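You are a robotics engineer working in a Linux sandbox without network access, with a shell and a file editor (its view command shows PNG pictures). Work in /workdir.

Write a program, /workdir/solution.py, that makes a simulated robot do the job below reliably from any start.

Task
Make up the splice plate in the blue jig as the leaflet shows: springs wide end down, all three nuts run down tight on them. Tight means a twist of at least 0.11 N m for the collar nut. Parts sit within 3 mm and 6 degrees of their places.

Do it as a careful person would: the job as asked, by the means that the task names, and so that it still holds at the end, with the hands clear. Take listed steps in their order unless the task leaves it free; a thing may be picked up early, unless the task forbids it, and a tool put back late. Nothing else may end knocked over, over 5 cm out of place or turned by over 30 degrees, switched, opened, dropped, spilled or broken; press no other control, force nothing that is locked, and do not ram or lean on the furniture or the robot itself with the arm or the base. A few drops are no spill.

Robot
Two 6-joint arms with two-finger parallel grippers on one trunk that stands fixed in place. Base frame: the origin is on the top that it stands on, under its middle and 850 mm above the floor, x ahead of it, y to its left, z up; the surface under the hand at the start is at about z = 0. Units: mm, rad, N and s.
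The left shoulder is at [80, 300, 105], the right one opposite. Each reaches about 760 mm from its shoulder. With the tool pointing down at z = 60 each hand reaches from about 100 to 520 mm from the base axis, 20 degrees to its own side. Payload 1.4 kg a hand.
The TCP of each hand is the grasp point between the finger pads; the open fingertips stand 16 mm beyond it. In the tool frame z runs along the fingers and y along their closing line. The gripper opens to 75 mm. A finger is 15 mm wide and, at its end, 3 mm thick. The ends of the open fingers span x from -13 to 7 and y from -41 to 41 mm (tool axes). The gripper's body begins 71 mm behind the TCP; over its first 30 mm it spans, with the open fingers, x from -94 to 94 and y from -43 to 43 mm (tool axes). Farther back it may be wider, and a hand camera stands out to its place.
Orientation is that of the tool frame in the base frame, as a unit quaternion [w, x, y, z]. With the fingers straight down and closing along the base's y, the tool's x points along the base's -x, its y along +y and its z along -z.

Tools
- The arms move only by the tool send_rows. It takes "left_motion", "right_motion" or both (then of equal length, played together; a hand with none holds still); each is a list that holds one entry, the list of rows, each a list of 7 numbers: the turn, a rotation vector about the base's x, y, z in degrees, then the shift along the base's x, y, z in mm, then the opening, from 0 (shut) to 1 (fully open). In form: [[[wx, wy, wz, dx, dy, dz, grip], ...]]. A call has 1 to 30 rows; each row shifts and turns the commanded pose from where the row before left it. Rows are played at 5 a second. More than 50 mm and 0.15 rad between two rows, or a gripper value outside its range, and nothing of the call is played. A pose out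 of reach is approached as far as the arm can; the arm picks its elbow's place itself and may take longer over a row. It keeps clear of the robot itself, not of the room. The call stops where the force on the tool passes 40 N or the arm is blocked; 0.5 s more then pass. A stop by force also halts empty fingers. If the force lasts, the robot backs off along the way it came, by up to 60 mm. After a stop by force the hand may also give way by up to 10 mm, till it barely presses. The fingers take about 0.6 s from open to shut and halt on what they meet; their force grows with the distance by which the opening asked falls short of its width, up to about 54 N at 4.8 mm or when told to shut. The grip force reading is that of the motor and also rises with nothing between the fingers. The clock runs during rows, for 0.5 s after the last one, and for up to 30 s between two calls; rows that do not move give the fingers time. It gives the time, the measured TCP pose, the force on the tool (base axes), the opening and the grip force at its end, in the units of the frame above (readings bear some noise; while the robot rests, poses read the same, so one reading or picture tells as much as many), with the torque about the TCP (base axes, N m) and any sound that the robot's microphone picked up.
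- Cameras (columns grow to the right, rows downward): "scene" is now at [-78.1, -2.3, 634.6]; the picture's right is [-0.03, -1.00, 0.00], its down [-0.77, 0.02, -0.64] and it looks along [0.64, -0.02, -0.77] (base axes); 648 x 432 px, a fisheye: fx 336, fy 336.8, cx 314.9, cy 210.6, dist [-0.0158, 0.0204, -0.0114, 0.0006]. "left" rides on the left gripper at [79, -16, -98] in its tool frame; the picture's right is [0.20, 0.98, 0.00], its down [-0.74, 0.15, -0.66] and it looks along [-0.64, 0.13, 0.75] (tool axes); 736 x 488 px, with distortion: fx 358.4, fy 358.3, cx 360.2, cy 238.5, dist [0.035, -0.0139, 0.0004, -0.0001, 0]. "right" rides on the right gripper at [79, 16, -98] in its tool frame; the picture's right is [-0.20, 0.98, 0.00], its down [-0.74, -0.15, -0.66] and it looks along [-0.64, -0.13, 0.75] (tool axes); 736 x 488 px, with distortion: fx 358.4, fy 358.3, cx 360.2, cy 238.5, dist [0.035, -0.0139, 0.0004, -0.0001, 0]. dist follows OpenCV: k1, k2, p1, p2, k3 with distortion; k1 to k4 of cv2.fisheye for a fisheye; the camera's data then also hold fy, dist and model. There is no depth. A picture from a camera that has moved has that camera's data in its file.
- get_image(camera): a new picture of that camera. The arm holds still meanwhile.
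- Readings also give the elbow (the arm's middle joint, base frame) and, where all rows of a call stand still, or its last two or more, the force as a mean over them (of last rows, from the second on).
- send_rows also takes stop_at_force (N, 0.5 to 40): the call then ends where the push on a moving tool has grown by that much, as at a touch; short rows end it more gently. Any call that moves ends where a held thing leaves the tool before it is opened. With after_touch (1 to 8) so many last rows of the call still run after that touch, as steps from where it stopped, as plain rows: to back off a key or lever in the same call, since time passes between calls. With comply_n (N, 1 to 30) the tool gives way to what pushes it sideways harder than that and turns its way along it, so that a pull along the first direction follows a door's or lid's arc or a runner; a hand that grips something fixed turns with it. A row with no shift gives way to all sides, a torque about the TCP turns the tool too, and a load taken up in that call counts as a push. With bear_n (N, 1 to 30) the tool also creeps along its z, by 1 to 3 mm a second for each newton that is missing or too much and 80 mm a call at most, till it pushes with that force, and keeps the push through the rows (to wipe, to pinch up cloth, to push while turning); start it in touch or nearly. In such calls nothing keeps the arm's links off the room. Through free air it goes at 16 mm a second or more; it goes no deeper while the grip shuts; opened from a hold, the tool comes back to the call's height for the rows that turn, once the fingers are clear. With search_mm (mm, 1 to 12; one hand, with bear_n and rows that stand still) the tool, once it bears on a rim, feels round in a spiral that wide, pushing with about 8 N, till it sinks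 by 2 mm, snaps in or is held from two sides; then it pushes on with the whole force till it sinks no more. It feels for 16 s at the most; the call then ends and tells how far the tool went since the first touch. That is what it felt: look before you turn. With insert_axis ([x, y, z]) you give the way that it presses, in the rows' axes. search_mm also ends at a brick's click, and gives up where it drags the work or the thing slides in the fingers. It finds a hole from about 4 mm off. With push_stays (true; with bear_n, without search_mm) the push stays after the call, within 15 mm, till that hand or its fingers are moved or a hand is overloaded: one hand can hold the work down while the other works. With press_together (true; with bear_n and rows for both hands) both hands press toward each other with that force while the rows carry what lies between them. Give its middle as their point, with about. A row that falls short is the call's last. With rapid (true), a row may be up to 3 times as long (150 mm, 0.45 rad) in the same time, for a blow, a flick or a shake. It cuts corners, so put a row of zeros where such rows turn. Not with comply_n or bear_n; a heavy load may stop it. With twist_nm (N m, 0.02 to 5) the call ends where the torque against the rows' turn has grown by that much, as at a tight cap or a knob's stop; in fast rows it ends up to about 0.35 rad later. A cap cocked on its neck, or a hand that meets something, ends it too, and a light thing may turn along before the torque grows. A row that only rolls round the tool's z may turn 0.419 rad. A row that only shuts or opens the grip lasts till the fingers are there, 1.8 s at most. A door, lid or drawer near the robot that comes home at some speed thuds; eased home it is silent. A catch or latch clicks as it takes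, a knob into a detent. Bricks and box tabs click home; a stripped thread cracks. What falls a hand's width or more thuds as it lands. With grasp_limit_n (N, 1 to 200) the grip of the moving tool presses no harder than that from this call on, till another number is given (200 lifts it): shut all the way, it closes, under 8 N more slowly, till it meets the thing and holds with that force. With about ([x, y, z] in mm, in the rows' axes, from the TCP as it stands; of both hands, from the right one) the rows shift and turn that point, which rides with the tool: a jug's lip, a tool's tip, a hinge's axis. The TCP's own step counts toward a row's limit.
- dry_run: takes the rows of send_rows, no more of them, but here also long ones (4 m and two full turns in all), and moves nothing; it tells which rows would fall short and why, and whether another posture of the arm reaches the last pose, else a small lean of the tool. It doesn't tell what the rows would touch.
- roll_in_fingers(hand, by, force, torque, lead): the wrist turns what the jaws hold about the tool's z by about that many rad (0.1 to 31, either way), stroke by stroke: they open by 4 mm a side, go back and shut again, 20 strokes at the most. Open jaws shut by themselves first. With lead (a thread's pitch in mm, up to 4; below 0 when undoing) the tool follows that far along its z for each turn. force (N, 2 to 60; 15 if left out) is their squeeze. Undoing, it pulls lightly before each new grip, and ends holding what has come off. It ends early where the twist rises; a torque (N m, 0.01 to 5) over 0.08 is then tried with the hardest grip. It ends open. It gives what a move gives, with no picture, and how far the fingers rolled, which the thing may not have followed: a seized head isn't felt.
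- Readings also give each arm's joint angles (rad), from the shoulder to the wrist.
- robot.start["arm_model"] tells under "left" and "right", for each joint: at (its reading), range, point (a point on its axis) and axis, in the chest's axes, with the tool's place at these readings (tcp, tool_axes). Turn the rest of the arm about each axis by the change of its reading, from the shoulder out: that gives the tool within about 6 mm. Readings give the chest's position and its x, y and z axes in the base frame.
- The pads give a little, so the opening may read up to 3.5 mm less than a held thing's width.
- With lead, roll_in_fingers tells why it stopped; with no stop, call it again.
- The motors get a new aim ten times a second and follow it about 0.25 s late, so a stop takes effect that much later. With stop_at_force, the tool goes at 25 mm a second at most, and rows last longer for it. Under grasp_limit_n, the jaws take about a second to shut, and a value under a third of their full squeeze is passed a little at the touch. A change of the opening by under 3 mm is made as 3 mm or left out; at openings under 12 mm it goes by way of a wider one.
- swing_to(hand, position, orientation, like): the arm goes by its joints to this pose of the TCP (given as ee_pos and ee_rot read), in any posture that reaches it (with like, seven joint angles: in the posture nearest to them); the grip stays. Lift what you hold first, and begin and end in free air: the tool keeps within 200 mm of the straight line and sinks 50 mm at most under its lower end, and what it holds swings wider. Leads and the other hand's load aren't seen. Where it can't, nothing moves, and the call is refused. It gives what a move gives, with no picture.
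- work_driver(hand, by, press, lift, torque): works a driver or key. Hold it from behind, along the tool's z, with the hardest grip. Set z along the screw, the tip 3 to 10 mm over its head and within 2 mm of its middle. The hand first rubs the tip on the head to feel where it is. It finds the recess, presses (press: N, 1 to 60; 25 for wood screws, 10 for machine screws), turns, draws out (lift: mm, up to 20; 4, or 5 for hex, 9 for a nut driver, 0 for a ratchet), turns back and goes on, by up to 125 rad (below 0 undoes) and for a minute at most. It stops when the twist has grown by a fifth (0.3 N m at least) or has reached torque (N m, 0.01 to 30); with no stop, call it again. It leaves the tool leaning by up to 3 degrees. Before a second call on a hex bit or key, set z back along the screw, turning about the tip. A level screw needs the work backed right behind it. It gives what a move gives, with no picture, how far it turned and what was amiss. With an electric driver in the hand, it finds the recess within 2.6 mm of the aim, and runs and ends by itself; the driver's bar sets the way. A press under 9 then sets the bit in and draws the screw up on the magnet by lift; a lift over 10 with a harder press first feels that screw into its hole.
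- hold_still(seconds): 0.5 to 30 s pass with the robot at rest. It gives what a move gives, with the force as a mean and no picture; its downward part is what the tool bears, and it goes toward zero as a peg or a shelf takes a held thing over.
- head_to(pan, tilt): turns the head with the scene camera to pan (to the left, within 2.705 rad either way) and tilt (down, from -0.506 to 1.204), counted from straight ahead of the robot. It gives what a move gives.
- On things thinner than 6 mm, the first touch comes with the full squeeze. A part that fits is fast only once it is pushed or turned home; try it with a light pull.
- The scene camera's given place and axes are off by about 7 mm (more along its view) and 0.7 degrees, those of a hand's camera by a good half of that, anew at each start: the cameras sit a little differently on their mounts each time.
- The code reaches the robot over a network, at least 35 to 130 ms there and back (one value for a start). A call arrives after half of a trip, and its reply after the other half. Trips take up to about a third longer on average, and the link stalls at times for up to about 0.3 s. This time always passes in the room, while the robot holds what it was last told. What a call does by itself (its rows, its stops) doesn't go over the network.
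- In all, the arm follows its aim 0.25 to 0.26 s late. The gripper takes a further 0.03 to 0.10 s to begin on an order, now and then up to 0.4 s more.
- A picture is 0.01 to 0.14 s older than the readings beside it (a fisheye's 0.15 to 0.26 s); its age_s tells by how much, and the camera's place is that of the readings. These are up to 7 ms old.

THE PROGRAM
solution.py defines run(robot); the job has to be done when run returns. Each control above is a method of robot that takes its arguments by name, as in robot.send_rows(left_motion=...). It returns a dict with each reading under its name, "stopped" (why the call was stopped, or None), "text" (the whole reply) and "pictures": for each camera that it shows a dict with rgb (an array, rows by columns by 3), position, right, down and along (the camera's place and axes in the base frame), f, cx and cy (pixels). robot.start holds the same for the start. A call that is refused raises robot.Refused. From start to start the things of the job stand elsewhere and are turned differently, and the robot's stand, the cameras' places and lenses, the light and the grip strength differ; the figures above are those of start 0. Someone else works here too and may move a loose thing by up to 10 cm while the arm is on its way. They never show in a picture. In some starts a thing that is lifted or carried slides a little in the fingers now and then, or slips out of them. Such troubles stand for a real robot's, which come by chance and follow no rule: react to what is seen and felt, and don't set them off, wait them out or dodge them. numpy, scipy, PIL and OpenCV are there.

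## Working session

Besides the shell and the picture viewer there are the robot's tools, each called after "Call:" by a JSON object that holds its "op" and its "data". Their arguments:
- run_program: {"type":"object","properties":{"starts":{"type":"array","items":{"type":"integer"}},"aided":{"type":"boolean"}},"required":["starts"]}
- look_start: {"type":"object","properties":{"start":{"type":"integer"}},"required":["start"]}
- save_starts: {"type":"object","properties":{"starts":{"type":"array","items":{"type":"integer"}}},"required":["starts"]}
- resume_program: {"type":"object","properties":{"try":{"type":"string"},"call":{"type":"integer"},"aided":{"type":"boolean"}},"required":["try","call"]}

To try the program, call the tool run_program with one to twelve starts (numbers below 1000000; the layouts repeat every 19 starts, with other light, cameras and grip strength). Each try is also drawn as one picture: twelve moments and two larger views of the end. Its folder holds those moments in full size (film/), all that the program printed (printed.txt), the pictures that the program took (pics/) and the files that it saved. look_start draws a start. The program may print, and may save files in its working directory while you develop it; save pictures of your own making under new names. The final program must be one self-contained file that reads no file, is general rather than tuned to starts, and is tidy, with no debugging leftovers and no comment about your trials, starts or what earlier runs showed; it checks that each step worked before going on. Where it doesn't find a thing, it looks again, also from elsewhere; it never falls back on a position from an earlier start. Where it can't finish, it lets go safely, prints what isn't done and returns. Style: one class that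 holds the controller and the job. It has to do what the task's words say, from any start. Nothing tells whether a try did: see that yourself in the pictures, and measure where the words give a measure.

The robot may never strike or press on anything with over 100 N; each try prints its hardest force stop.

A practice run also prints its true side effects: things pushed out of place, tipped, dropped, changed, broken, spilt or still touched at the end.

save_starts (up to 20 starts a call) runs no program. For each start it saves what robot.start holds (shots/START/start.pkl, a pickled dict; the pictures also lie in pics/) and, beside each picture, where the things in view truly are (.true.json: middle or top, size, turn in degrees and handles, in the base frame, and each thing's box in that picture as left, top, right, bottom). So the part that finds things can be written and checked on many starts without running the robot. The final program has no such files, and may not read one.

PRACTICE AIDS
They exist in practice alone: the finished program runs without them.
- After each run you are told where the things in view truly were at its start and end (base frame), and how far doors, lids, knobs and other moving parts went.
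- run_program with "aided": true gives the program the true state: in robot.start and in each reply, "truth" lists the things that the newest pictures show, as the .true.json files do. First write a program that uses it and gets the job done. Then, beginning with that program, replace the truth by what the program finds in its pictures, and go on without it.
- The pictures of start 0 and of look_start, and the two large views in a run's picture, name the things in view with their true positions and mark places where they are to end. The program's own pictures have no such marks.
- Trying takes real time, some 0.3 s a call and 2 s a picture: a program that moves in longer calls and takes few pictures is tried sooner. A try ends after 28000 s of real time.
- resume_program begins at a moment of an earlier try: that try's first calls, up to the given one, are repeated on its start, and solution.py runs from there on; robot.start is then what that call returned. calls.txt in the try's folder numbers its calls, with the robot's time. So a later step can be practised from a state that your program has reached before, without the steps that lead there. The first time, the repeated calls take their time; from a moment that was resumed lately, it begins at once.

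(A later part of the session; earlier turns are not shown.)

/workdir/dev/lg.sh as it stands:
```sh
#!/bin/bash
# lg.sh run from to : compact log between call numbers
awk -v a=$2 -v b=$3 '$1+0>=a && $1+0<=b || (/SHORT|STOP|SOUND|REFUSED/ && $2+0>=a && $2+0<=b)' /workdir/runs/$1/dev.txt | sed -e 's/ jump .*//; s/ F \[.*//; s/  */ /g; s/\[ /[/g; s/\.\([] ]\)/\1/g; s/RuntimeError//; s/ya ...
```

```bash
cd /workdir; dev/lg.sh 018_start125 392 700
```

```text
 392 t509 seat 0.71 plate [0.9 0.9 40 ] lean 0.5 yaw 90 | true [1 1 40] tilt 0 yaw 90
 392 t509 merged 0.85 plate [0.9 1 40 ] lean 0.4 yaw 90 | true [1 1 40] tilt 0 yaw 90
 392 t509 FITTED plate 0.0 [(plate, [1, 1, 40], 0, 90), (bolt, [0, 0, 52], 0, -90)]
 393 t510 ATTEMPT washer 100.0 cpu 96
 393 t510 plan washer 100.0 (left, lean, 0, lvl, 1.5, bite, 4, open, 55, give, 0.0, direct)
 396 t518 locate 0.72 washer [-0.4 -256.1 19.5] lean 0.1 yaw 0 | true [0 -255 23] tilt 0 yaw -90
 398 t520 locate 0.72 washer [-0 -256.2 19.6] lean 0.1 yaw -0 | true [0 -255 23] tilt 0 yaw -90
 402 t523 adv 4 short 0.3 miss [0 -0.4 0.3]
 403 t526 width 34.6
 407 t535 load 0.49 d [-2 0 -0 0 -1 0] washer [0.2 100.9 114.6] lean 1.0 yaw 149 | true [-3 101 119] tilt 0 yaw 63
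 407 t535 bolt True bolt [-1.1 100 52 ] lean 0.1 yaw 90 | true [0 100 52] tilt 0 yaw -90
 412 t539 adv 5 short 0.2 miss [0.7 0.7 0.2]
 413 t539 load 0.58 d [0 0 -0 0 -1 0] washer [-0.6 101.4 87.1] lean 0.8 yaw 151 | true [-4 101 91] tilt 1 yaw 64
 420 t544 adv 7 short 0.6 miss [-1 -0 0.6]
 STOP 424 send_rows stopped in row 1 (left hand): the held thing left the tool; the commanded pose is now the measured one
 424 t548 TROUBLE (the washer slipped out of the fingers) [attempt, bring, lower_ring, advance, advance, play]
 427 t553 ATTEMPT washer 100.0 cpu 97
 429 t556 seat 0.24 washer [-0.7 93.9 44.5] lean 0.0 yaw 90 | true [-10 94 60] tilt 90 yaw 171
 431 t561 seat 0.09 washer [-2.5 105.5 44.5] lean 0.0 yaw 90 | true [-10 94 60] tilt 90 yaw 171
 433 t564 seat 0.02 washer [-2.1 102.4 44.5] lean 0.0 yaw 90 | true [-10 94 60] tilt 90 yaw 171
 433 t564 merged 0.24 washer [-0.7 93.9 44.5] lean 0.0 yaw 90 | true [-10 94 60] tilt 90 yaw 171
 433 t564 search {} [washer]
 459 t628 searched; missing [washer]
 459 t628 plan washer 100.0 (left, lean, 25, lvl, 1.5, bite, 4, open, 55, give, 0.0, direct)
 461 t634 locate 0.78 washer [3.1 -319.4 22.7] lean 0.5 yaw 6 | true [0 -320 23] tilt 0 yaw -90
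 463 t636 locate 0.78 washer [1.2 -319.4 22.9] lean 0.3 yaw 0 | true [0 -320 23] tilt 0 yaw -90
 468 t641 adv 5 short -0.5 miss [0.2 0.6 -0.6]
 469 t643 width 35.1
 472 t649 load 0.54 d [0 -0 1 -0 0 0] washer [-0.6 103.3 111 ] lean 1.8 yaw 15 | true [-1 103 111] tilt 1 yaw -81
 472 t649 bolt True bolt [-0.6 100.1 52 ] lean 0.0 yaw 90 | true [-1 100 52] tilt 0 yaw -90
 478 t654 adv 6 short 0.1 miss [0.7 0.8 0.1]
 479 t654 load 0.58 d [-0 0 0 -0 -0 0] washer [0.6 100.8 86.6] lean 0.7 yaw 15 | true [0 101 87] tilt 1 yaw -81
 487 t660 adv 8 short 0.4 miss [9.9 -3.1 0.4]
 494 t666 adv 7 short 0.4 miss [3.3 -0.3 0.4]
 495 t666 load -0.03 d [0 0 0 0 0 0] washer [3 98.8 56.5] lean 0.5 yaw 15 | true [6 98 69] tilt 85 yaw -102
 497 t668 adv 2 short -0.6 miss [1.9 -1.8 -0.6]
 504 t676 let go washer [1.5 99.3 53.4] lean 0.4 yaw 15 | true [9 98 61] tilt 90 yaw -104
 505 t676 seat 0.12 washer [-3.3 100.5 44.5] lean 0.0 yaw 90 | true [9 98 61] tilt 90 yaw -104
 507 t680 seat 0.26 washer [3.8 97.1 44.5] lean 0.1 yaw 90 | true [9 98 61] tilt 90 yaw -104
 509 t684 seat 0.24 washer [0.8 98.9 44.5] lean 0.1 yaw 90 | true [9 98 61] tilt 90 yaw -104
 511 t688 seat 0.05 washer [-0.5 95.8 44.5] lean 0.0 yaw 90 | true [9 98 61] tilt 90 yaw -104
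 511 t688 merged 0.26 washer [3.8 97.1 44.5] lean 0.1 yaw 90 | true [9 98 61] tilt 90 yaw -104
 511 t688 FORGET 1.00 washer [1.5 99.3 53.4] lean 0.4 yaw 15 | true [9 98 61] tilt 90 yaw -104
 511 t688 TROUBLE (the washer has not stayed at its place) [attempt, bring, check_set]
 511 t688 ATTEMPT washer 100.0 cpu 133
 513 t691 seat 0.24 washer [2.7 97.6 44.5] lean 0.0 yaw 90 | true [9 98 61] tilt 90 yaw -104
 515 t696 seat 0.16 washer [4 101.6 44.5] lean 0.0 yaw 90 | true [9 98 61] tilt 90 yaw -104
 517 t699 seat 0.13 washer [4.6 96.2 44.5] lean 0.0 yaw 90 | true [9 98 61] tilt 90 yaw -104
 517 t699 merged 0.24 washer [2.7 97.6 44.5] lean 0.0 yaw 90 | true [9 98 61] tilt 90 yaw -104
 517 t699 search {} [washer]
 545 t785 searched; missing [washer]
 545 t785 plan washer 100.0 (right, lean, 0, lvl, 1.5, bite, 4, open, 55, give, 0.0, relay)
 548 t804 locate 0.79 washer [-4.2 -385 21.9] lean 0.3 yaw 0 | true [0 -385 23] tilt 0 yaw -90
 550 t806 locate 0.79 washer [-4.3 -384.9 21.8] lean 0.5 yaw 0 | true [0 -385 23] tilt 0 yaw -90
 554 t809 adv 4 short -0.2 miss [0.5 -0.4 -0.2]
 555 t812 width 35.1
 557 t813 load 0.77 d [-0 -0 -0 -0 0 0] washer [-2.1 -383.7 51.6] lean 0.7 yaw 0 | true [2 -384 51] tilt 1 yaw -90
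 559 t814 load 0.73 d [0 0 -0 -0 0 0] washer [-5.7 -384.6 61.1] lean 0.7 yaw 0 | true [-1 -385 61] tilt 1 yaw -90
 571 t824 adv 12 short 11.7 miss [0.4 0.1 12 ]
 574 t828 let go washer [-3.9 -384.9 21.8] lean 0.7 yaw 0 | true [0 -385 23] tilt 0 yaw -90
 575 t828 locate 1.00 washer [-3.8 -385.4 21.5] lean 0.3 yaw 0 | true [0 -385 23] tilt 0 yaw -90
 575 t828 ATTEMPT washer 100.0 cpu 200
 575 t828 plan washer 100.0 (right, lean, 0, lvl, 1.5, bite, 4, open, 55, give, 0.0, relay)
 577 t839 locate 1.00 washer [-3.9 -385.6 21.4] lean 0.3 yaw 0 | true [0 -385 23] tilt 0 yaw -90
 579 t841 locate 1.00 washer [-3.7 -385.6 21.5] lean 0.4 yaw -0 | true [0 -385 23] tilt 0 yaw -90
 583 t844 adv 4 short 0.4 miss [0.9 0.6 0.4]
 584 t847 width 35.1
 586 t849 load 0.78 d [-0 -0 -0 0 0 -0] washer [-0.6 -384.6 51 ] lean 0.5 yaw -0 | true [3 -385 52] tilt 1 yaw -90
 588 t850 load 0.71 d [0 0 -0 0 0 -0] washer [-5.1 -385.5 61.3] lean 0.8 yaw -0 | true [-1 -386 62] tilt 1 yaw -90
 600 t859 adv 12 short 11.0 miss [0.3 0 11.5]
 603 t863 let go washer [-3.3 -385.5 21 ] lean 0.3 yaw -0 | true [1 -386 23] tilt 0 yaw -90
 604 t863 locate 1.00 washer [-2.8 -385.8 20.8] lean 0.2 yaw 0 | true [1 -386 23] tilt 0 yaw -90
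 604 t863 ATTEMPT washer 100.0 cpu 211
 604 t863 plan washer 100.0 (right, lean, 0, lvl, 1.5, bite, 4, open, 55, give, 0.0, relay)
 606 t874 locate 1.00 washer [-2.7 -385.9 20.8] lean 0.2 yaw 0 | true [1 -386 23] tilt 0 yaw -90
 608 t876 locate 1.00 washer [-2.8 -385.9 21.2] lean 0.4 yaw -0 | true [1 -386 23] tilt 0 yaw -90
 612 t880 adv 4 short -0.6 miss [-0 0 -0.6]
 613 t882 width 35.1
 615 t884 load 0.78 d [0 -0 -0 -0 0 0] washer [-2.2 -386.5 49.8] lean 0.7 yaw -0 | true [1 -387 51] tilt 0 yaw -90
 617 t885 load 0.75 d [0 0 -0 -0 0 0] washer [-3.2 -385.8 61.4] lean 0.4 yaw 0 | true [1 -386 62] tilt 1 yaw -90
 629 t894 adv 12 short 10.9 miss [0.1 -0.1 11.2]
 632 t899 let go washer [-2.7 -386 20.4] lean 0.3 yaw -0 | true [2 -386 23] tilt 0 yaw -90
 633 t899 locate 1.00 washer [-1.9 -386.2 20.7] lean 0.1 yaw 0 | true [2 -386 23] tilt 0 yaw -90
 633 t899 ATTEMPT washer 100.0 cpu 221
 633 t899 plan washer 100.0 (right, lean, 0, lvl, 1.5, bite, 4, open, 55, give, 0.0, relay)
 635 t909 locate 1.00 washer [-2.2 -386.4 20.6] lean 0.3 yaw 0 | true [2 -386 23] tilt 0 yaw -90
 637 t911 locate 1.00 washer [-2.1 -386.2 21.2] lean 0.4 yaw 0 | true [2 -386 23] tilt 0 yaw -90
 641 t914 adv 4 short -0.1 miss [0.2 0.3 -0.1]
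 642 t917 width 35.1
 644 t919 load 0.80 d [0 -0 -1 -0 0 0] washer [-0.7 -385.1 49 ] lean 0.5 yaw -0 | true [3 -385 50] tilt 1 yaw -90
 646 t920 load 0.72 d [0 0 -0 -0 0 0] washer [-2.8 -385.7 61 ] lean 1.0 yaw -0 | true [1 -386 62] tilt 1 yaw -90
 658 t929 adv 12 short 11.5 miss [0.2 0.1 12 ]
 661 t934 let go washer [-1.9 -386.1 21.1] lean 0.3 yaw -0 | true [2 -387 23] tilt 0 yaw -90
 662 t934 locate 1.00 washer [-1.8 -386.6 21.1] lean 0.3 yaw 0 | true [2 -387 23] tilt 0 yaw -90
 662 t934 ATTEMPT washer 100.0 cpu 232
 662 t934 plan washer 100.0 (right, lean, 0, lvl, 1.5, bite, 4, open, 55, give, 0.0, relay)
 664 t944 locate 1.00 washer [-1.7 -386.6 21 ] lean 0.2 yaw 0 | true [2 -387 23] tilt 0 yaw -90
 666 t946 locate 1.00 washer [-1.6 -386.7 21.3] lean 0.3 yaw -0 | true [2 -387 23] tilt 0 yaw -90
 670 t949 adv 4 short -0.5 miss [-0.3 -0.3 -0.5]
 671 t952 width 35.1
 673 t954 load 0.76 d [-0 -0 -0 0 0 -0] washer [0.3 -386.1 49.9] lean 0.6 yaw -0 | true [4 -386 51] tilt 0 yaw -90
 675 t955 load 0.73 d [0 0 -0 0 0 -0] washer [-2.6 -386.8 60.9] lean 0.5 yaw -0 | true [1 -387 61] tilt 1 yaw -90
 687 t964 adv 12 short 11.4 miss [0.9 -0.1 12.5]
 690 t968 let go washer [-0.8 -386.7 21.8] lean 0.5 yaw 0 | true [3 -387 23] tilt 0 yaw -89
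 691 t968 locate 1.00 washer [0.6 -387.1 19.5] lean 0.0 yaw -15 | true [3 -387 23] tilt 0 yaw -89
 691 t968 ATTEMPT washer 100.0 cpu 242
 691 t968 plan washer 100.0 (right, lean, 0, lvl, 1.5, bite, 4, open, 55, give, 0.0, relay)
 693 t978 locate 1.00 washer [-0.2 -387.1 19.8] lean 0.2 yaw 0 | true [3 -387 23] tilt 0 yaw -89
 695 t980 locate 1.00 washer [0.2 -386.9 20.7] lean 0.1 yaw 0 | true [3 -387 23] tilt 0 yaw -89
 700 t984 adv 5 short -0.5 miss [0.4 0.7 -0.5]
```

```bash
cd /workdir/dev; export OMP_NUM_THREADS=1 OPENBLAS_NUM_THREADS=1; cat tr.py; cat show.py; python tr.py 018_start125 l washer 396 427
```

```text
# tr.py run side name n0 n1 : truth of nearest thing of that name to the tool, per call, in read tool frame too
import pickle,sys,numpy as np
from scipy.spatial.transform import Rotation as Ro
np.set_printoptions(linewidth=200,suppress=True,precision=1)
run,side,nm,a,b=sys.argv[1],{'l':'left','r':'right'}[sys.argv[2]],sys.argv[3],int(sys.argv[4]),int(sys.argv[5])
for name,n,k,e,_ in pickle.load(open(f'/workdir/runs/{run}/log.pkl','rb')):
    if a<=n<=b and side+'_ee_pos' in e:
        p=np.array(e[side+'_ee_pos']); q=e[side+'_ee_rot']; R=Ro.from_quat([*q[1:],q[0]]).as_matrix()
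        T=[t for t in e.get('truth',[]) if nm in t['name'] and 'tilt' in t]; t=min(T,key=lambda t:np.linalg.norm(t['centre']-p)) if T else None
        yaw=np.degrees(np.arctan2(-R[1,0],-R[0,0]))
        print(n,'%.0f'%e['time_s'],p,'yaw %.0f'%yaw,'F',np.array(e[side+'_wrist_force']),'w',e[side+'_width'],t and ('| %s tilt %s yaw %.0f rel %s %.0f'%(np.array(t['centre']).astype(int),t['tilt'],t['yaw'],(t['centre']-p)@R,(t['yaw']-yaw+180)%360-180)),e['stopped'] or '')
# show.py run n n ... : pictures of calls n with what the program believed (fixtures cyan, things red)
from lib import *
import argparse
a=argparse.ArgumentParser(); a.add_argument('run'); a.add_argument('n',nargs='+',type=int); a.add_argument('-z',action='store_true'); a.add_argument('-s',type=float,default=.66); a.add_argument('-c',type=int,default=3); a.add_argument('-p',action='store_true'); a=a.parse_args()
V={r['n']:r for r in recs('/workdir/runs/'+a.run)}; ims=[]
for n in a.n:
    r=V[n]; v=loadview(r)
    E=[board_edges(),jig_edges(v.pose[:3,3])]+[part_edges(v,BYNAME[k],p) for k,p in r['fitted']+r.get('loose',[])]
    if r['held']: E.append(part_edges(v,BYNAME[r['held'][0]],r['tool']@r['held'][1]))
    E=np.vstack(E)[:0 if a.p else None]
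    if a.z:
        c=project(v,apply(r['tool'],[0,0,30])); im=overlay(v,E,box=[c[0]-120,c[1]-140,c[0]+120,c[1]+100],size=int(736*a.s))
    else: im=overlay(v,E,k=a.s,box=[0,0,736,488])
    cv2.putText(im,str(n),(3,13),0,.45,(0,255,255),1); ims.append(im)
mont(ims,cols=min(a.c,len(ims)))
397 520 [288.6 -96.6  44.9] yaw -162 F [-0.4 -1.2  2.1] w 54.5 | [ 280 -105   23] tilt 0 yaw -90 rel [-10.9   6.4  21.5] 72 
399 521 [290.2 -98.7  40.3] yaw -162 F [0.6 0.  0.8] w 54.5 | [ 280 -105   23] tilt 0 yaw -90 rel [-11.7   3.6  17.1] 72 
400 522 [ 289.9 -100.2   38. ] yaw -162 F [-0.1  0.   2.4] w 54.5 | [ 280 -105   23] tilt 0 yaw -90 rel [-10.8   2.1  15. ] 72 
401 523 [ 290.  -100.2   34.8] yaw -162 F [-0.6  0.4  1.6] w 54.5 | [ 280 -105   23] tilt 0 yaw -90 rel [-11.    1.9  11.8] 72 
402 523 [ 290.4 -100.1   33.4] yaw -162 F [0.1 0.2 1.4] w 54.5 | [ 280 -105   23] tilt 0 yaw -90 rel [-11.4   1.8  10.4] 72 
403 526 [ 290.  -101.2   31.4] yaw -162 F [-2.4  6.6  0. ] w 34.6 | [ 281 -106   24] tilt 1 yaw -90 rel [-10.    2.1   7.4] 72 
404 528 [ 290.4 -102.2   58.5] yaw -162 F [-0.6  1.3 -2. ] w 34.6 | [ 281 -108   50] tilt 0 yaw -89 rel [-10.7   2.9   8.5] 73 
405 534 [279.5 253.8 125.1] yaw -13 F [ 3.3 -0.7  1.2] w 34.4 | [277 251 119] tilt 0 yaw 62 rel [ 1.5 -3.3  6.2] 75 
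406 535 [279.3 253.4 125.1] yaw -12 F [ 3.4 -1.2  1.4] w 34.4 | [277 251 119] tilt 0 yaw 63 rel [ 1.4 -2.9  6.2] 75 
408 536 [277.6 254.1 118.8] yaw -12 F [ 2.  -1.   1.5] w 34.4 | [275 252 112] tilt 0 yaw 63 rel [ 1.7 -2.6  6.9] 75 
409 536 [277.3 251.7 111.8] yaw -12 F [0.9 0.3 1.4] w 34.4 | [276 250 105] tilt 0 yaw 63 rel [ 0.5 -1.9  6.8] 75 
410 537 [277.6 252.1 102.9] yaw -11 F [0.6 0.1 2.2] w 34.4 | [275 250  96] tilt 1 yaw 63 rel [ 1.6 -2.6  7. ] 74 
411 538 [279.4 252.9 100.8] yaw -11 F [-1.2 -0.4  1.6] w 34.4 | [277 251  94] tilt 1 yaw 64 rel [ 1.5 -2.3  6.9] 75 
412 539 [278.6 253.1  97.4] yaw -11 F [0.9 0.  1.4] w 34.4 | [276 251  91] tilt 1 yaw 64 rel [ 1.7 -2.6  6.5] 75 
414 540 [277.9 252.4  95.2] yaw -11 F [ 1.1 -0.7  1.3] w 34.4 | [276 251  89] tilt 1 yaw 64 rel [ 1.1 -1.7  6.3] 75 
415 540 [277.9 252.3  93. ] yaw -11 F [-1.4 -0.1  0.1] w 34.4 | [276 251  86] tilt 2 yaw 64 rel [ 1.  -1.6  7.1] 75 
416 541 [278.9 251.3  91.2] yaw -11 F [-0.4  0.7  0. ] w 34.4 | [277 250  85] tilt 2 yaw 64 rel [ 1.1 -1.6  6.3] 75 
417 542 [279.2 251.3  90.6] yaw -11 F [ 0.  -0.9  0.9] w 34.4 | [277 250  84] tilt 1 yaw 64 rel [ 1.4 -1.7  6.7] 75 
418 543 [278.1 250.8  87.7] yaw -12 F [0.4 1.1 1.5] w 34.4 | [276 250  81] tilt 2 yaw 63 rel [ 1.3 -1.2  6.8] 75 
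419 543 [277.4 251.5  85.8] yaw -12 F [ 1.8 -1.1  6. ] w 34.4 | [275 249  79] tilt 1 yaw 64 rel [ 1.3 -2.9  6.9] 76 
420 544 [277.1 251.7  84.6] yaw -12 F [ 2.  -0.4  5.8] w 34.4 | [275 249  78] tilt 7 yaw 64 rel [ 0.9 -3.   6.7] 76 
421 545 [277.6 251.8  78.2] yaw -12 F [ 2.  -0.2 11.3] w 34.6 | [276 249  74] tilt 38 yaw 70 rel [ 0.6 -3.   4.3] 82 
422 546 [277.7 252.2  72.8] yaw -12 F [ 0.8 -1.3  9.8] w 34.4 | [276 250  72] tilt 56 yaw 79 rel [ 1.1 -2.5  0.9] 91 
423 546 [276.9 251.8  69.7] yaw -12 F [ 3.6 -1.5 10.1] w 34.0 | [276 250  72] tilt 58 yaw 80 rel [ 0.7 -2.  -2.2] 92 
424 548 [281.4 250.6  64.2] yaw -12 F [-2.4  0.2 -1.5] w 18.4 | [271 245  60] tilt 90 yaw 165 rel [ 8.7 -7.6  4.9] 177 stopped in row 1 (left hand): the held thing left the tool; the commanded pose is now the measured one
425 550 [281.3 250.5  64.3] yaw -12 F [ 0.2 -0.1 -0.2] w 30.4 | [270 244  60] tilt 90 yaw 171 rel [ 9.4 -8.7  5.1] -177 
426 551 [284.3 249.7  87.4] yaw -12 F [-0.1  0.3 -1.5] w 30.4 | [270 244  60] tilt 90 yaw 171 rel [10.8 -8.4 28.3] -177 
427 553 [284.5 250.3 117. ] yaw -12 F [-0.9  0.  -2.8] w 30.4 | [270 244  60] tilt 90 yaw 171 rel [ 8.7 -8.8 57.8] -177 
```

```bash
cd /workdir; dev/lg.sh 018_start125 700 1060 | cut -c1-150
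```

```text
 700 t984 adv 5 short -0.5 miss [0.4 0.7 -0.5]
 701 t987 width 35.1
 703 t988 load 0.76 d [0 -0 -1 0 1 -0] washer [1.7 -386.2 49.4] lean 0.7 yaw 0 | true [5 -387 51] tilt 0 yaw -89
 705 t990 load 0.73 d [0 0 -0 -0 0 0] washer [-0 -386.6 62 ] lean 0.2 yaw 0 | true [3 -387 63] tilt 1 yaw -89
 717 t999 adv 12 short 11.5 miss [-0.1 0.2 11.8]
 720 t1003 let go washer [0.1 -386.7 20.4] lean 0.5 yaw 0 | true [4 -388 23] tilt 0 yaw -90
 721 t1003 locate 1.00 washer [-0.8 -387.4 23 ] lean 1.6 yaw 6 | true [4 -388 23] tilt 0 yaw -90
 721 t1003 ATTEMPT washer 100.0 cpu 251
 721 t1003 plan washer 100.0 (right, lean, 0, lvl, 1.5, bite, 4, open, 55, give, 0.0, relay)
 723 t1013 locate 1.00 washer [0.3 -387.9 19.5] lean 0.1 yaw -30 | true [4 -388 23] tilt 0 yaw -90
 725 t1016 locate 1.00 washer [0.5 -387.6 20.5] lean 0.2 yaw -0 | true [4 -388 23] tilt 0 yaw -90
 728 t1018 adv 3 short 0.4 miss [-0.5 -0.9 0.4]
 729 t1021 width 34.9
 731 t1022 load 0.75 d [0 -0 -1 0 0 -0] washer [0.8 -387.9 48.1] lean 0.4 yaw 0 | true [4 -388 49] tilt 0 yaw -90
 733 t1024 load 0.70 d [0 0 -0 -0 0 0] washer [0.8 -388 60.2] lean 0.2 yaw 0 | true [4 -388 62] tilt 0 yaw -90
 745 t1033 adv 12 short 11.4 miss [-0.6 0.9 12.2]
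 748 t1037 let go washer [-0.1 -386.7 20.7] lean 0.2 yaw -0 | true [4 -388 23] tilt 0 yaw -90
 749 t1037 locate 1.00 washer [-0.6 -387.4 22.9] lean 1.2 yaw 6 | true [4 -388 23] tilt 0 yaw -90
 749 t1037 ATTEMPT washer 100.0 cpu 261
 749 t1037 plan washer 100.0 (right, lean, 0, lvl, 1.5, bite, 4, open, 55, give, 0.0, relay)
 751 t1048 locate 1.00 washer [-1.2 -387.5 23.1] lean 1.9 yaw -6 | true [4 -388 23] tilt 0 yaw -90
 753 t1050 locate 1.00 washer [-0.9 -387.6 22.4] lean 0.5 yaw -0 | true [4 -388 23] tilt 0 yaw -90
 757 t1053 adv 4 short 0.6 miss [0.3 -0.4 0.6]
 758 t1056 width 34.7
 760 t1058 load 0.76 d [-0 0 0 0 1 0] washer [0.1 -386.5 48.9] lean 1.1 yaw 0 | true [5 -387 49] tilt 0 yaw -90
 762 t1059 load 0.73 d [0 0 0 -0 0 0] washer [-1 -387.3 62.8] lean 1.1 yaw -0 | true [3 -388 63] tilt 1 yaw -90
 775 t1069 adv 13 short 10.3 miss [-0.2 0 10.8]
 778 t1073 let go washer [-1.1 -387.5 21.2] lean 0.4 yaw -0 | true [3 -388 23] tilt 0 yaw -91
 779 t1073 locate 1.00 washer [0.7 -388 19.5] lean 0.0 yaw -30 | true [3 -388 23] tilt 0 yaw -91
 779 t1073 ATTEMPT washer 100.0 cpu 271
 779 t1073 plan washer 100.0 (right, lean, 0, lvl, 1.5, bite, 4, open, 55, give, 0.0, relay)
 781 t1085 locate 1.00 washer [-1.2 -387.7 23.1] lean 2.0 yaw -6 | true [3 -388 23] tilt 0 yaw -91
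 783 t1087 locate 1.00 washer [-1.7 -387.7 22.6] lean 0.5 yaw -0 | true [3 -388 23] tilt 0 yaw -91
 787 t1090 adv 4 short 0.5 miss [0.7 0.4 0.5]
 788 t1093 width 35.1
 790 t1094 load 0.72 d [-0 0 -0 0 1 0] washer [0.5 -387 50.9] lean 1.3 yaw -0 | true [5 -388 51] tilt 0 yaw -91
 792 t1098 load 0.61 d [-0 0 0 -0 -0 -0] washer [-67.7 -208.9 54 ] lean 0.7 yaw 60 | true [-68 -209 54] tilt 2 yaw -31
 803 t1106 adv 11 short 14.3 miss [0.5 0.2 14.6]
 806 t1111 let go washer [-65.5 -209.8 16.1] lean 0.1 yaw 60 | true [-66 -210 14] tilt 0 yaw -30
 807 t1111 locate 1.00 washer [-66.3 -210.8 15.2] lean 0.3 yaw 0 | true [-66 -210 14] tilt 0 yaw -30
 807 t1111 ATTEMPT washer 100.0 cpu 282
 807 t1111 plan washer 100.0 (left, lean, 0, lvl, 1.5, bite, 4, open, 55, give, 0.0, direct)
 810 t1121 locate 1.00 washer [-65.8 -210.1 14 ] lean 0.3 yaw -0 | true [-66 -210 14] tilt 0 yaw -30
 812 t1123 locate 1.00 washer [-65.4 -210.8 13.5] lean 0.3 yaw -0 | true [-66 -210 14] tilt 0 yaw -30
 817 t1127 adv 5 short 2.5 miss [-0.1 -0.3 2.7]
 818 t1130 width 35.1
 821 t1135 load 0.43 d [0 0 -0 0 -0 0] washer [-2.6 101.2 115.9] lean 0.4 yaw -14 | true [-3 101 116] tilt 0 yaw -45
 821 t1135 bolt True bolt [-0.8 100.1 52 ] lean 0.0 yaw 90 | true [0 100 52] tilt 0 yaw -90
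 827 t1140 adv 6 short 0.1 miss [1.2 0 0.1]
 828 t1140 load 0.57 d [0 -0 -0 0 1 -0] washer [0.3 100.2 86.8] lean 0.7 yaw -15 | true [0 100 87] tilt 0 yaw -46
 834 t1144 adv 6 short 0.3 miss [0.5 -0.2 0.3]
 839 t1148 adv 5 short 0.2 miss [0.6 -0.3 0.2]
 840 t1148 load 0.63 d [1 -0 -0 -0 -2 -0] washer [-0.3 99.1 52 ] lean 2.4 yaw -15 | true [0 99 52] tilt 25 yaw -48
 841 t1149 adv 1 short -0.3 miss [0.2 -0.4 -0.3]
 848 t1157 let go washer [0.4 98.8 48.6] lean 0.3 yaw -15 | true [2 99 44] tilt 0 yaw -46
 849 t1157 seat 0.56 washer [2.1 99.2 44.5] lean 0.1 yaw 90 | true [2 99 44] tilt 0 yaw -46
 851 t1161 seat 0.69 washer [2.5 99 44.5] lean 0.0 yaw 90 | true [2 99 44] tilt 0 yaw -46
 851 t1161 merged 0.69 washer [2.4 99.2 44.5] lean 0.0 yaw 90 | true [2 99 44] tilt 0 yaw -46
 851 t1161 FITTED washer 100.0 [(bolt, [0, 100, 52], 0, -90), (washer, [2, 99, 44], 0, -46)]
 852 t1162 ATTEMPT washer 0.0 cpu 283
 852 t1162 search {} [washer]
 860 t1181 note 0.63 washer [48.3 90 21.2] lean 26.0 yaw 108 | true [48 90 21] tilt 153 yaw -101
 888 t1240 note 0.39 spring [-169.7 93.5 10.9] lean 0.1 yaw 77 | true [70 -255 23] tilt 0 yaw -90
 890 t1244 note 0.55 washer [-166.7 96.5 7 ] lean 17.9 yaw -48 | true [-168 83 17] tilt 90 yaw 8
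 890 t1244 searched; missing []
 890 t1244 plan washer 0.0 (left, lean, -40, lvl, 1.5, bite, 1.2, open, 55, give, 0.0, relay)
 893 t1268 FORGET 0.55 washer [-166.7 96.5 7 ] lean 17.9 yaw -48 | true [-168 83 17] tilt 90 yaw 8
 893 t1268 TROUBLE (the washer is no longer where it was seen) [attempt, bring, approach, locate, locate]
 896 t1274 ATTEMPT washer 0.0 cpu 323
 896 t1274 search {} [washer]
 899 t1283 note 0.58 washer [-166.4 99.3 8.2] lean 22.3 yaw -50 | true [-168 83 17] tilt 90 yaw 8
 899 t1283 searched; missing []
 899 t1283 plan washer 0.0 (left, lean, 35, lvl, 1.5, bite, 1.2, open, 55, give, 0.0, relay)
 902 t1301 locate 0.78 washer [48.5 90.2 21.1] lean 26.4 yaw 109 | true [48 90 21] tilt 153 yaw -101
 904 t1304 locate 0.78 washer [48.6 90.2 21 ] lean 26.0 yaw 108 | true [48 90 21] tilt 153 yaw -101
 911 t1309 adv 7 short -1.3 miss [-0 0.5 -1.3]
 915 t1314 width 34.2
 917 t1316 load 0.57 d [-0 -0 -0 0 0 -0] washer [52.4 88.6 49.3] lean 25.3 yaw 108 | true [52 89 50] tilt 154 yaw -103
 919 t1317 load 0.60 d [-0 -0 -0 0 -0 -0] washer [47.4 90.2 61.2] lean 26.4 yaw 109 | true [47 90 61] tilt 152 yaw -102
 932 t1327 adv 13 short 11.0 miss [0.7 -0.2 11.6]
 935 t1331 let go washer [49.4 90 20.5] lean 25.7 yaw 109 | true [49 91 21] tilt 153 yaw -102
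 936 t1331 locate 1.00 washer [49.5 90.9 20.5] lean 25.6 yaw 109 | true [49 91 21] tilt 153 yaw -102
 936 t1331 ATTEMPT washer 0.0 cpu 334
 936 t1331 plan washer 0.0 (left, lean, 35, lvl, 1.5, bite, 1.2, open, 55, give, 0.0, relay)
 938 t1340 locate 1.00 washer [49.5 90.9 20.6] lean 25.5 yaw 109 | true [49 91 21] tilt 153 yaw -102
 940 t1343 locate 1.00 washer [49.5 90.9 20.6] lean 25.2 yaw 108 | true [49 91 21] tilt 153 yaw -102
 946 t1348 adv 6 short 0.5 miss [-0.5 -0.5 0.4]
 952 t1354 width 34.0
 954 t1356 load 0.61 d [-0 -0 -0 -0 -0 0] washer [51.4 89.3 48.9] lean 24.9 yaw 108 | true [50 89 49] tilt 154 yaw -104
 956 t1359 load 0.55 d [0 0 0 -0 0 0] washer [23.7 181 55.1] lean 1.2 yaw 80 | true [24 180 55] tilt 178 yaw -134
 967 t1367 adv 11 short 13.7 miss [1 -0.4 14 ]
 970 t1371 let go washer [31.1 179.6 15.6] lean 0.5 yaw 80 | true [31 180 14] tilt 180 yaw -134
 971 t1371 locate 1.00 washer [28.8 181.2 14.8] lean 0.1 yaw -0 | true [31 180 14] tilt 180 yaw -134
 971 t1371 ATTEMPT washer 0.0 cpu 344
 971 t1371 plan washer 0.0 (left, lean, 0, lvl, 1.5, bite, 4, open, 55, give, 0.0, direct)
 974 t1379 locate 1.00 washer [31.7 179.3 14.5] lean 0.1 yaw 0 | true [31 180 14] tilt 180 yaw -134
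 976 t1381 locate 1.00 washer [31.9 179.4 14.4] lean 0.2 yaw 0 | true [31 180 14] tilt 180 yaw -134
 981 t1385 adv 5 short 1.5 miss [0.3 0.4 1.5]
 982 t1388 width 34.0
 986 t1397 load 0.57 d [-1 -0 0 0 1 -0] washer [-0.8 -1.8 111.5] lean 0.4 yaw -149 | true [-1 -2 111] tilt 179 yaw 76
 986 t1397 bolt True bolt [-0.3 0 52 ] lean 0.0 yaw 90 | true [0 0 52] tilt 0 yaw -90
 991 t1401 adv 5 short -0.6 miss [-0.4 -0 -0.6]
 992 t1401 load 0.71 d [0 0 -0 0 -0 -0] washer [-1 0.4 86.1] lean 0.2 yaw -150 | true [-1 0 85] tilt 179 yaw 75
 998 t1406 adv 6 short -0.2 miss [0.4 -0.1 -0.2]
1003 t1410 adv 5 short -0.6 miss [-0.4 -0.1 -0.6]
1004 t1410 load 0.70 d [-0 0 0 -0 0 0] washer [-0.5 0.1 52.1] lean 0.3 yaw -150 | true [0 0 52] tilt 179 yaw 75
1006 t1412 adv 2 short -1.0 miss [0.6 -0.1 -1 ]
1013 t1420 let go washer [-0.3 0.3 49 ] lean 0.2 yaw -150 | true [-1 0 44] tilt 180 yaw 75
1014 t1420 seat 0.73 washer [-0.7 -0.3 44.5] lean 0.1 yaw 90 | true [-1 0 44] tilt 180 yaw 75
1016 t1423 seat 0.80 washer [-0.4 -0.5 44.5] lean 0.1 yaw 90 | true [-1 0 44] tilt 180 yaw 75
1016 t1423 merged 0.80 washer [-0.4 -0.4 44.5] lean 0.1 yaw 90 | true [-1 0 44] tilt 180 yaw 75
1016 t1423 FITTED washer 0.0 [(plate, [0, 1, 40], 0, 90), (bolt, [0, 0, 52], 0, -90), (washer, [-1, 0, 44], 180, 75)]
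1017 t1424 ATTEMPT washer -100.0 cpu 345
 SHORT 1018 left hand out of reach, approached as far as the arm can: row 20 (row 20: the arm would meet the robots body; short by 5.0 mm and 0.052 ra
1019 t1429 FORGET 0.58 washer [-166.4 99.3 8.2] lean 22.3 yaw -50 | true [-168 83 17] tilt 90 yaw 8
1019 t1429 TROUBLE (the washer is no longer where it was seen) [attempt, bring, approach, locate, locate]
 SHORT 1021 left hand out of reach, approached as far as the arm can: row 5 (row 5: joint 4 at its end (1 is at the shoulder); short by 7.0 mm and 0.0
1022 t1440 ATTEMPT washer -100.0 cpu 351
1022 t1440 search {} [washer]
1025 t1448 note 0.48 nut [-171.3 49.5 45.9] lean 148.2 yaw -167 | true [68 -201 19] tilt 0 yaw -71
1027 t1451 note 0.55 washer [-166.7 96.8 6.9] lean 17.8 yaw -41 | true [-168 83 17] tilt 90 yaw 8
1027 t1451 searched; missing []
1030 t1466 FORGET 0.55 washer [-166.7 96.8 6.9] lean 17.8 yaw -41 | true [-168 83 17] tilt 90 yaw 8
1030 t1466 TROUBLE (the washer is no longer where it was seen) [attempt, bring, approach, locate, locate]
 SHORT 1032 left hand out of reach, approached as far as the arm can: row 4 (row 4: joint 4 at its end (1 is at the shoulder); short by 5.0 mm and 0.0
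1033 t1476 ATTEMPT washer -100.0 cpu 364
1033 t1476 search {} [washer]
1038 t1488 note 0.54 washer [-166.7 96.2 6.9] lean 17.8 yaw -41 | true [-168 83 17] tilt 90 yaw 8
1038 t1488 note 0.56 washer [-167 97.6 6.7] lean 17.1 yaw -81 | true [-168 83 17] tilt 90 yaw 8
1038 t1488 searched; missing []
1041 t1502 FORGET 0.56 washer [-167 97.6 6.7] lean 17.1 yaw -81 | true [-168 83 17] tilt 90 yaw 8
1041 t1502 note 0.36 nut [-163.9 233.3 10.5] lean 109.5 yaw 57 | true [68 -201 19] tilt 0 yaw -71
1041 t1502 note 0.40 nut [-163.3 235.1 10.6] lean 110.5 yaw 54 | true [68 -201 19] tilt 0 yaw -71
1041 t1502 TROUBLE (the washer is no longer where it was seen) [attempt, bring, approach, locate, locate]
 SHORT 1043 left hand out of reach, approached as far as the arm can: row 4 (row 4: joint 4 at its end (1 is at the shoulder); short by 7.0 mm and 0.0
1044 t1512 ATTEMPT washer -100.0 cpu 376
1044 t1512 search {} [washer]
1047 t1522 note 0.60 washer [-166.9 98.8 7.9] lean 21.2 yaw -41 | true [-168 83 17] tilt 90 yaw 8
1047 t1522 searched; missing []
 SHORT 1049 left hand out of reach, approached as far as the arm can: row 10 (row 10: the arm would meet the robots body; short by 10.0 mm and 0.052 r
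1050 t1532 FORGET 0.60 washer [-166.9 98.8 7.9] lean 21.2 yaw -41 | true [-168 83 17] tilt 90 yaw 8
1050 t1532 TROUBLE (the washer is no longer where it was seen) [attempt, bring, approach, locate, locate]
 SHORT 1052 left hand out of reach, approached as far as the arm can: row 5 (row 5: joint 4 at its end (1 is at the shoulder); short by 7.0 mm and 0.0
1053 t1542 ATTEMPT washer -100.0 cpu 384
1053 t1542 search {} [washer]
1056 t1550 note 0.61 washer [-166.8 97.5 8.4] lean 23.0 yaw -21 | true [-168 83 17] tilt 90 yaw 8
1056 t1550 searched; missing []
1059 t1560 FORGET 0.61 washer [-166.8 97.5 8.4] lean 23.0 yaw -21 | true [-168 83 17] tilt 90 yaw 8
1059 t1560 TROUBLE (the washer is no longer where it was seen) [attempt, bring, approach, locate, locate]
```

```bash
cd /workdir/dev; export OMP_NUM_THREADS=1 OPENBLAS_NUM_THREADS=1; python show.py 018_start125 396 398 407 413 429 479 -z -s .62
```

```text
(no output)
```

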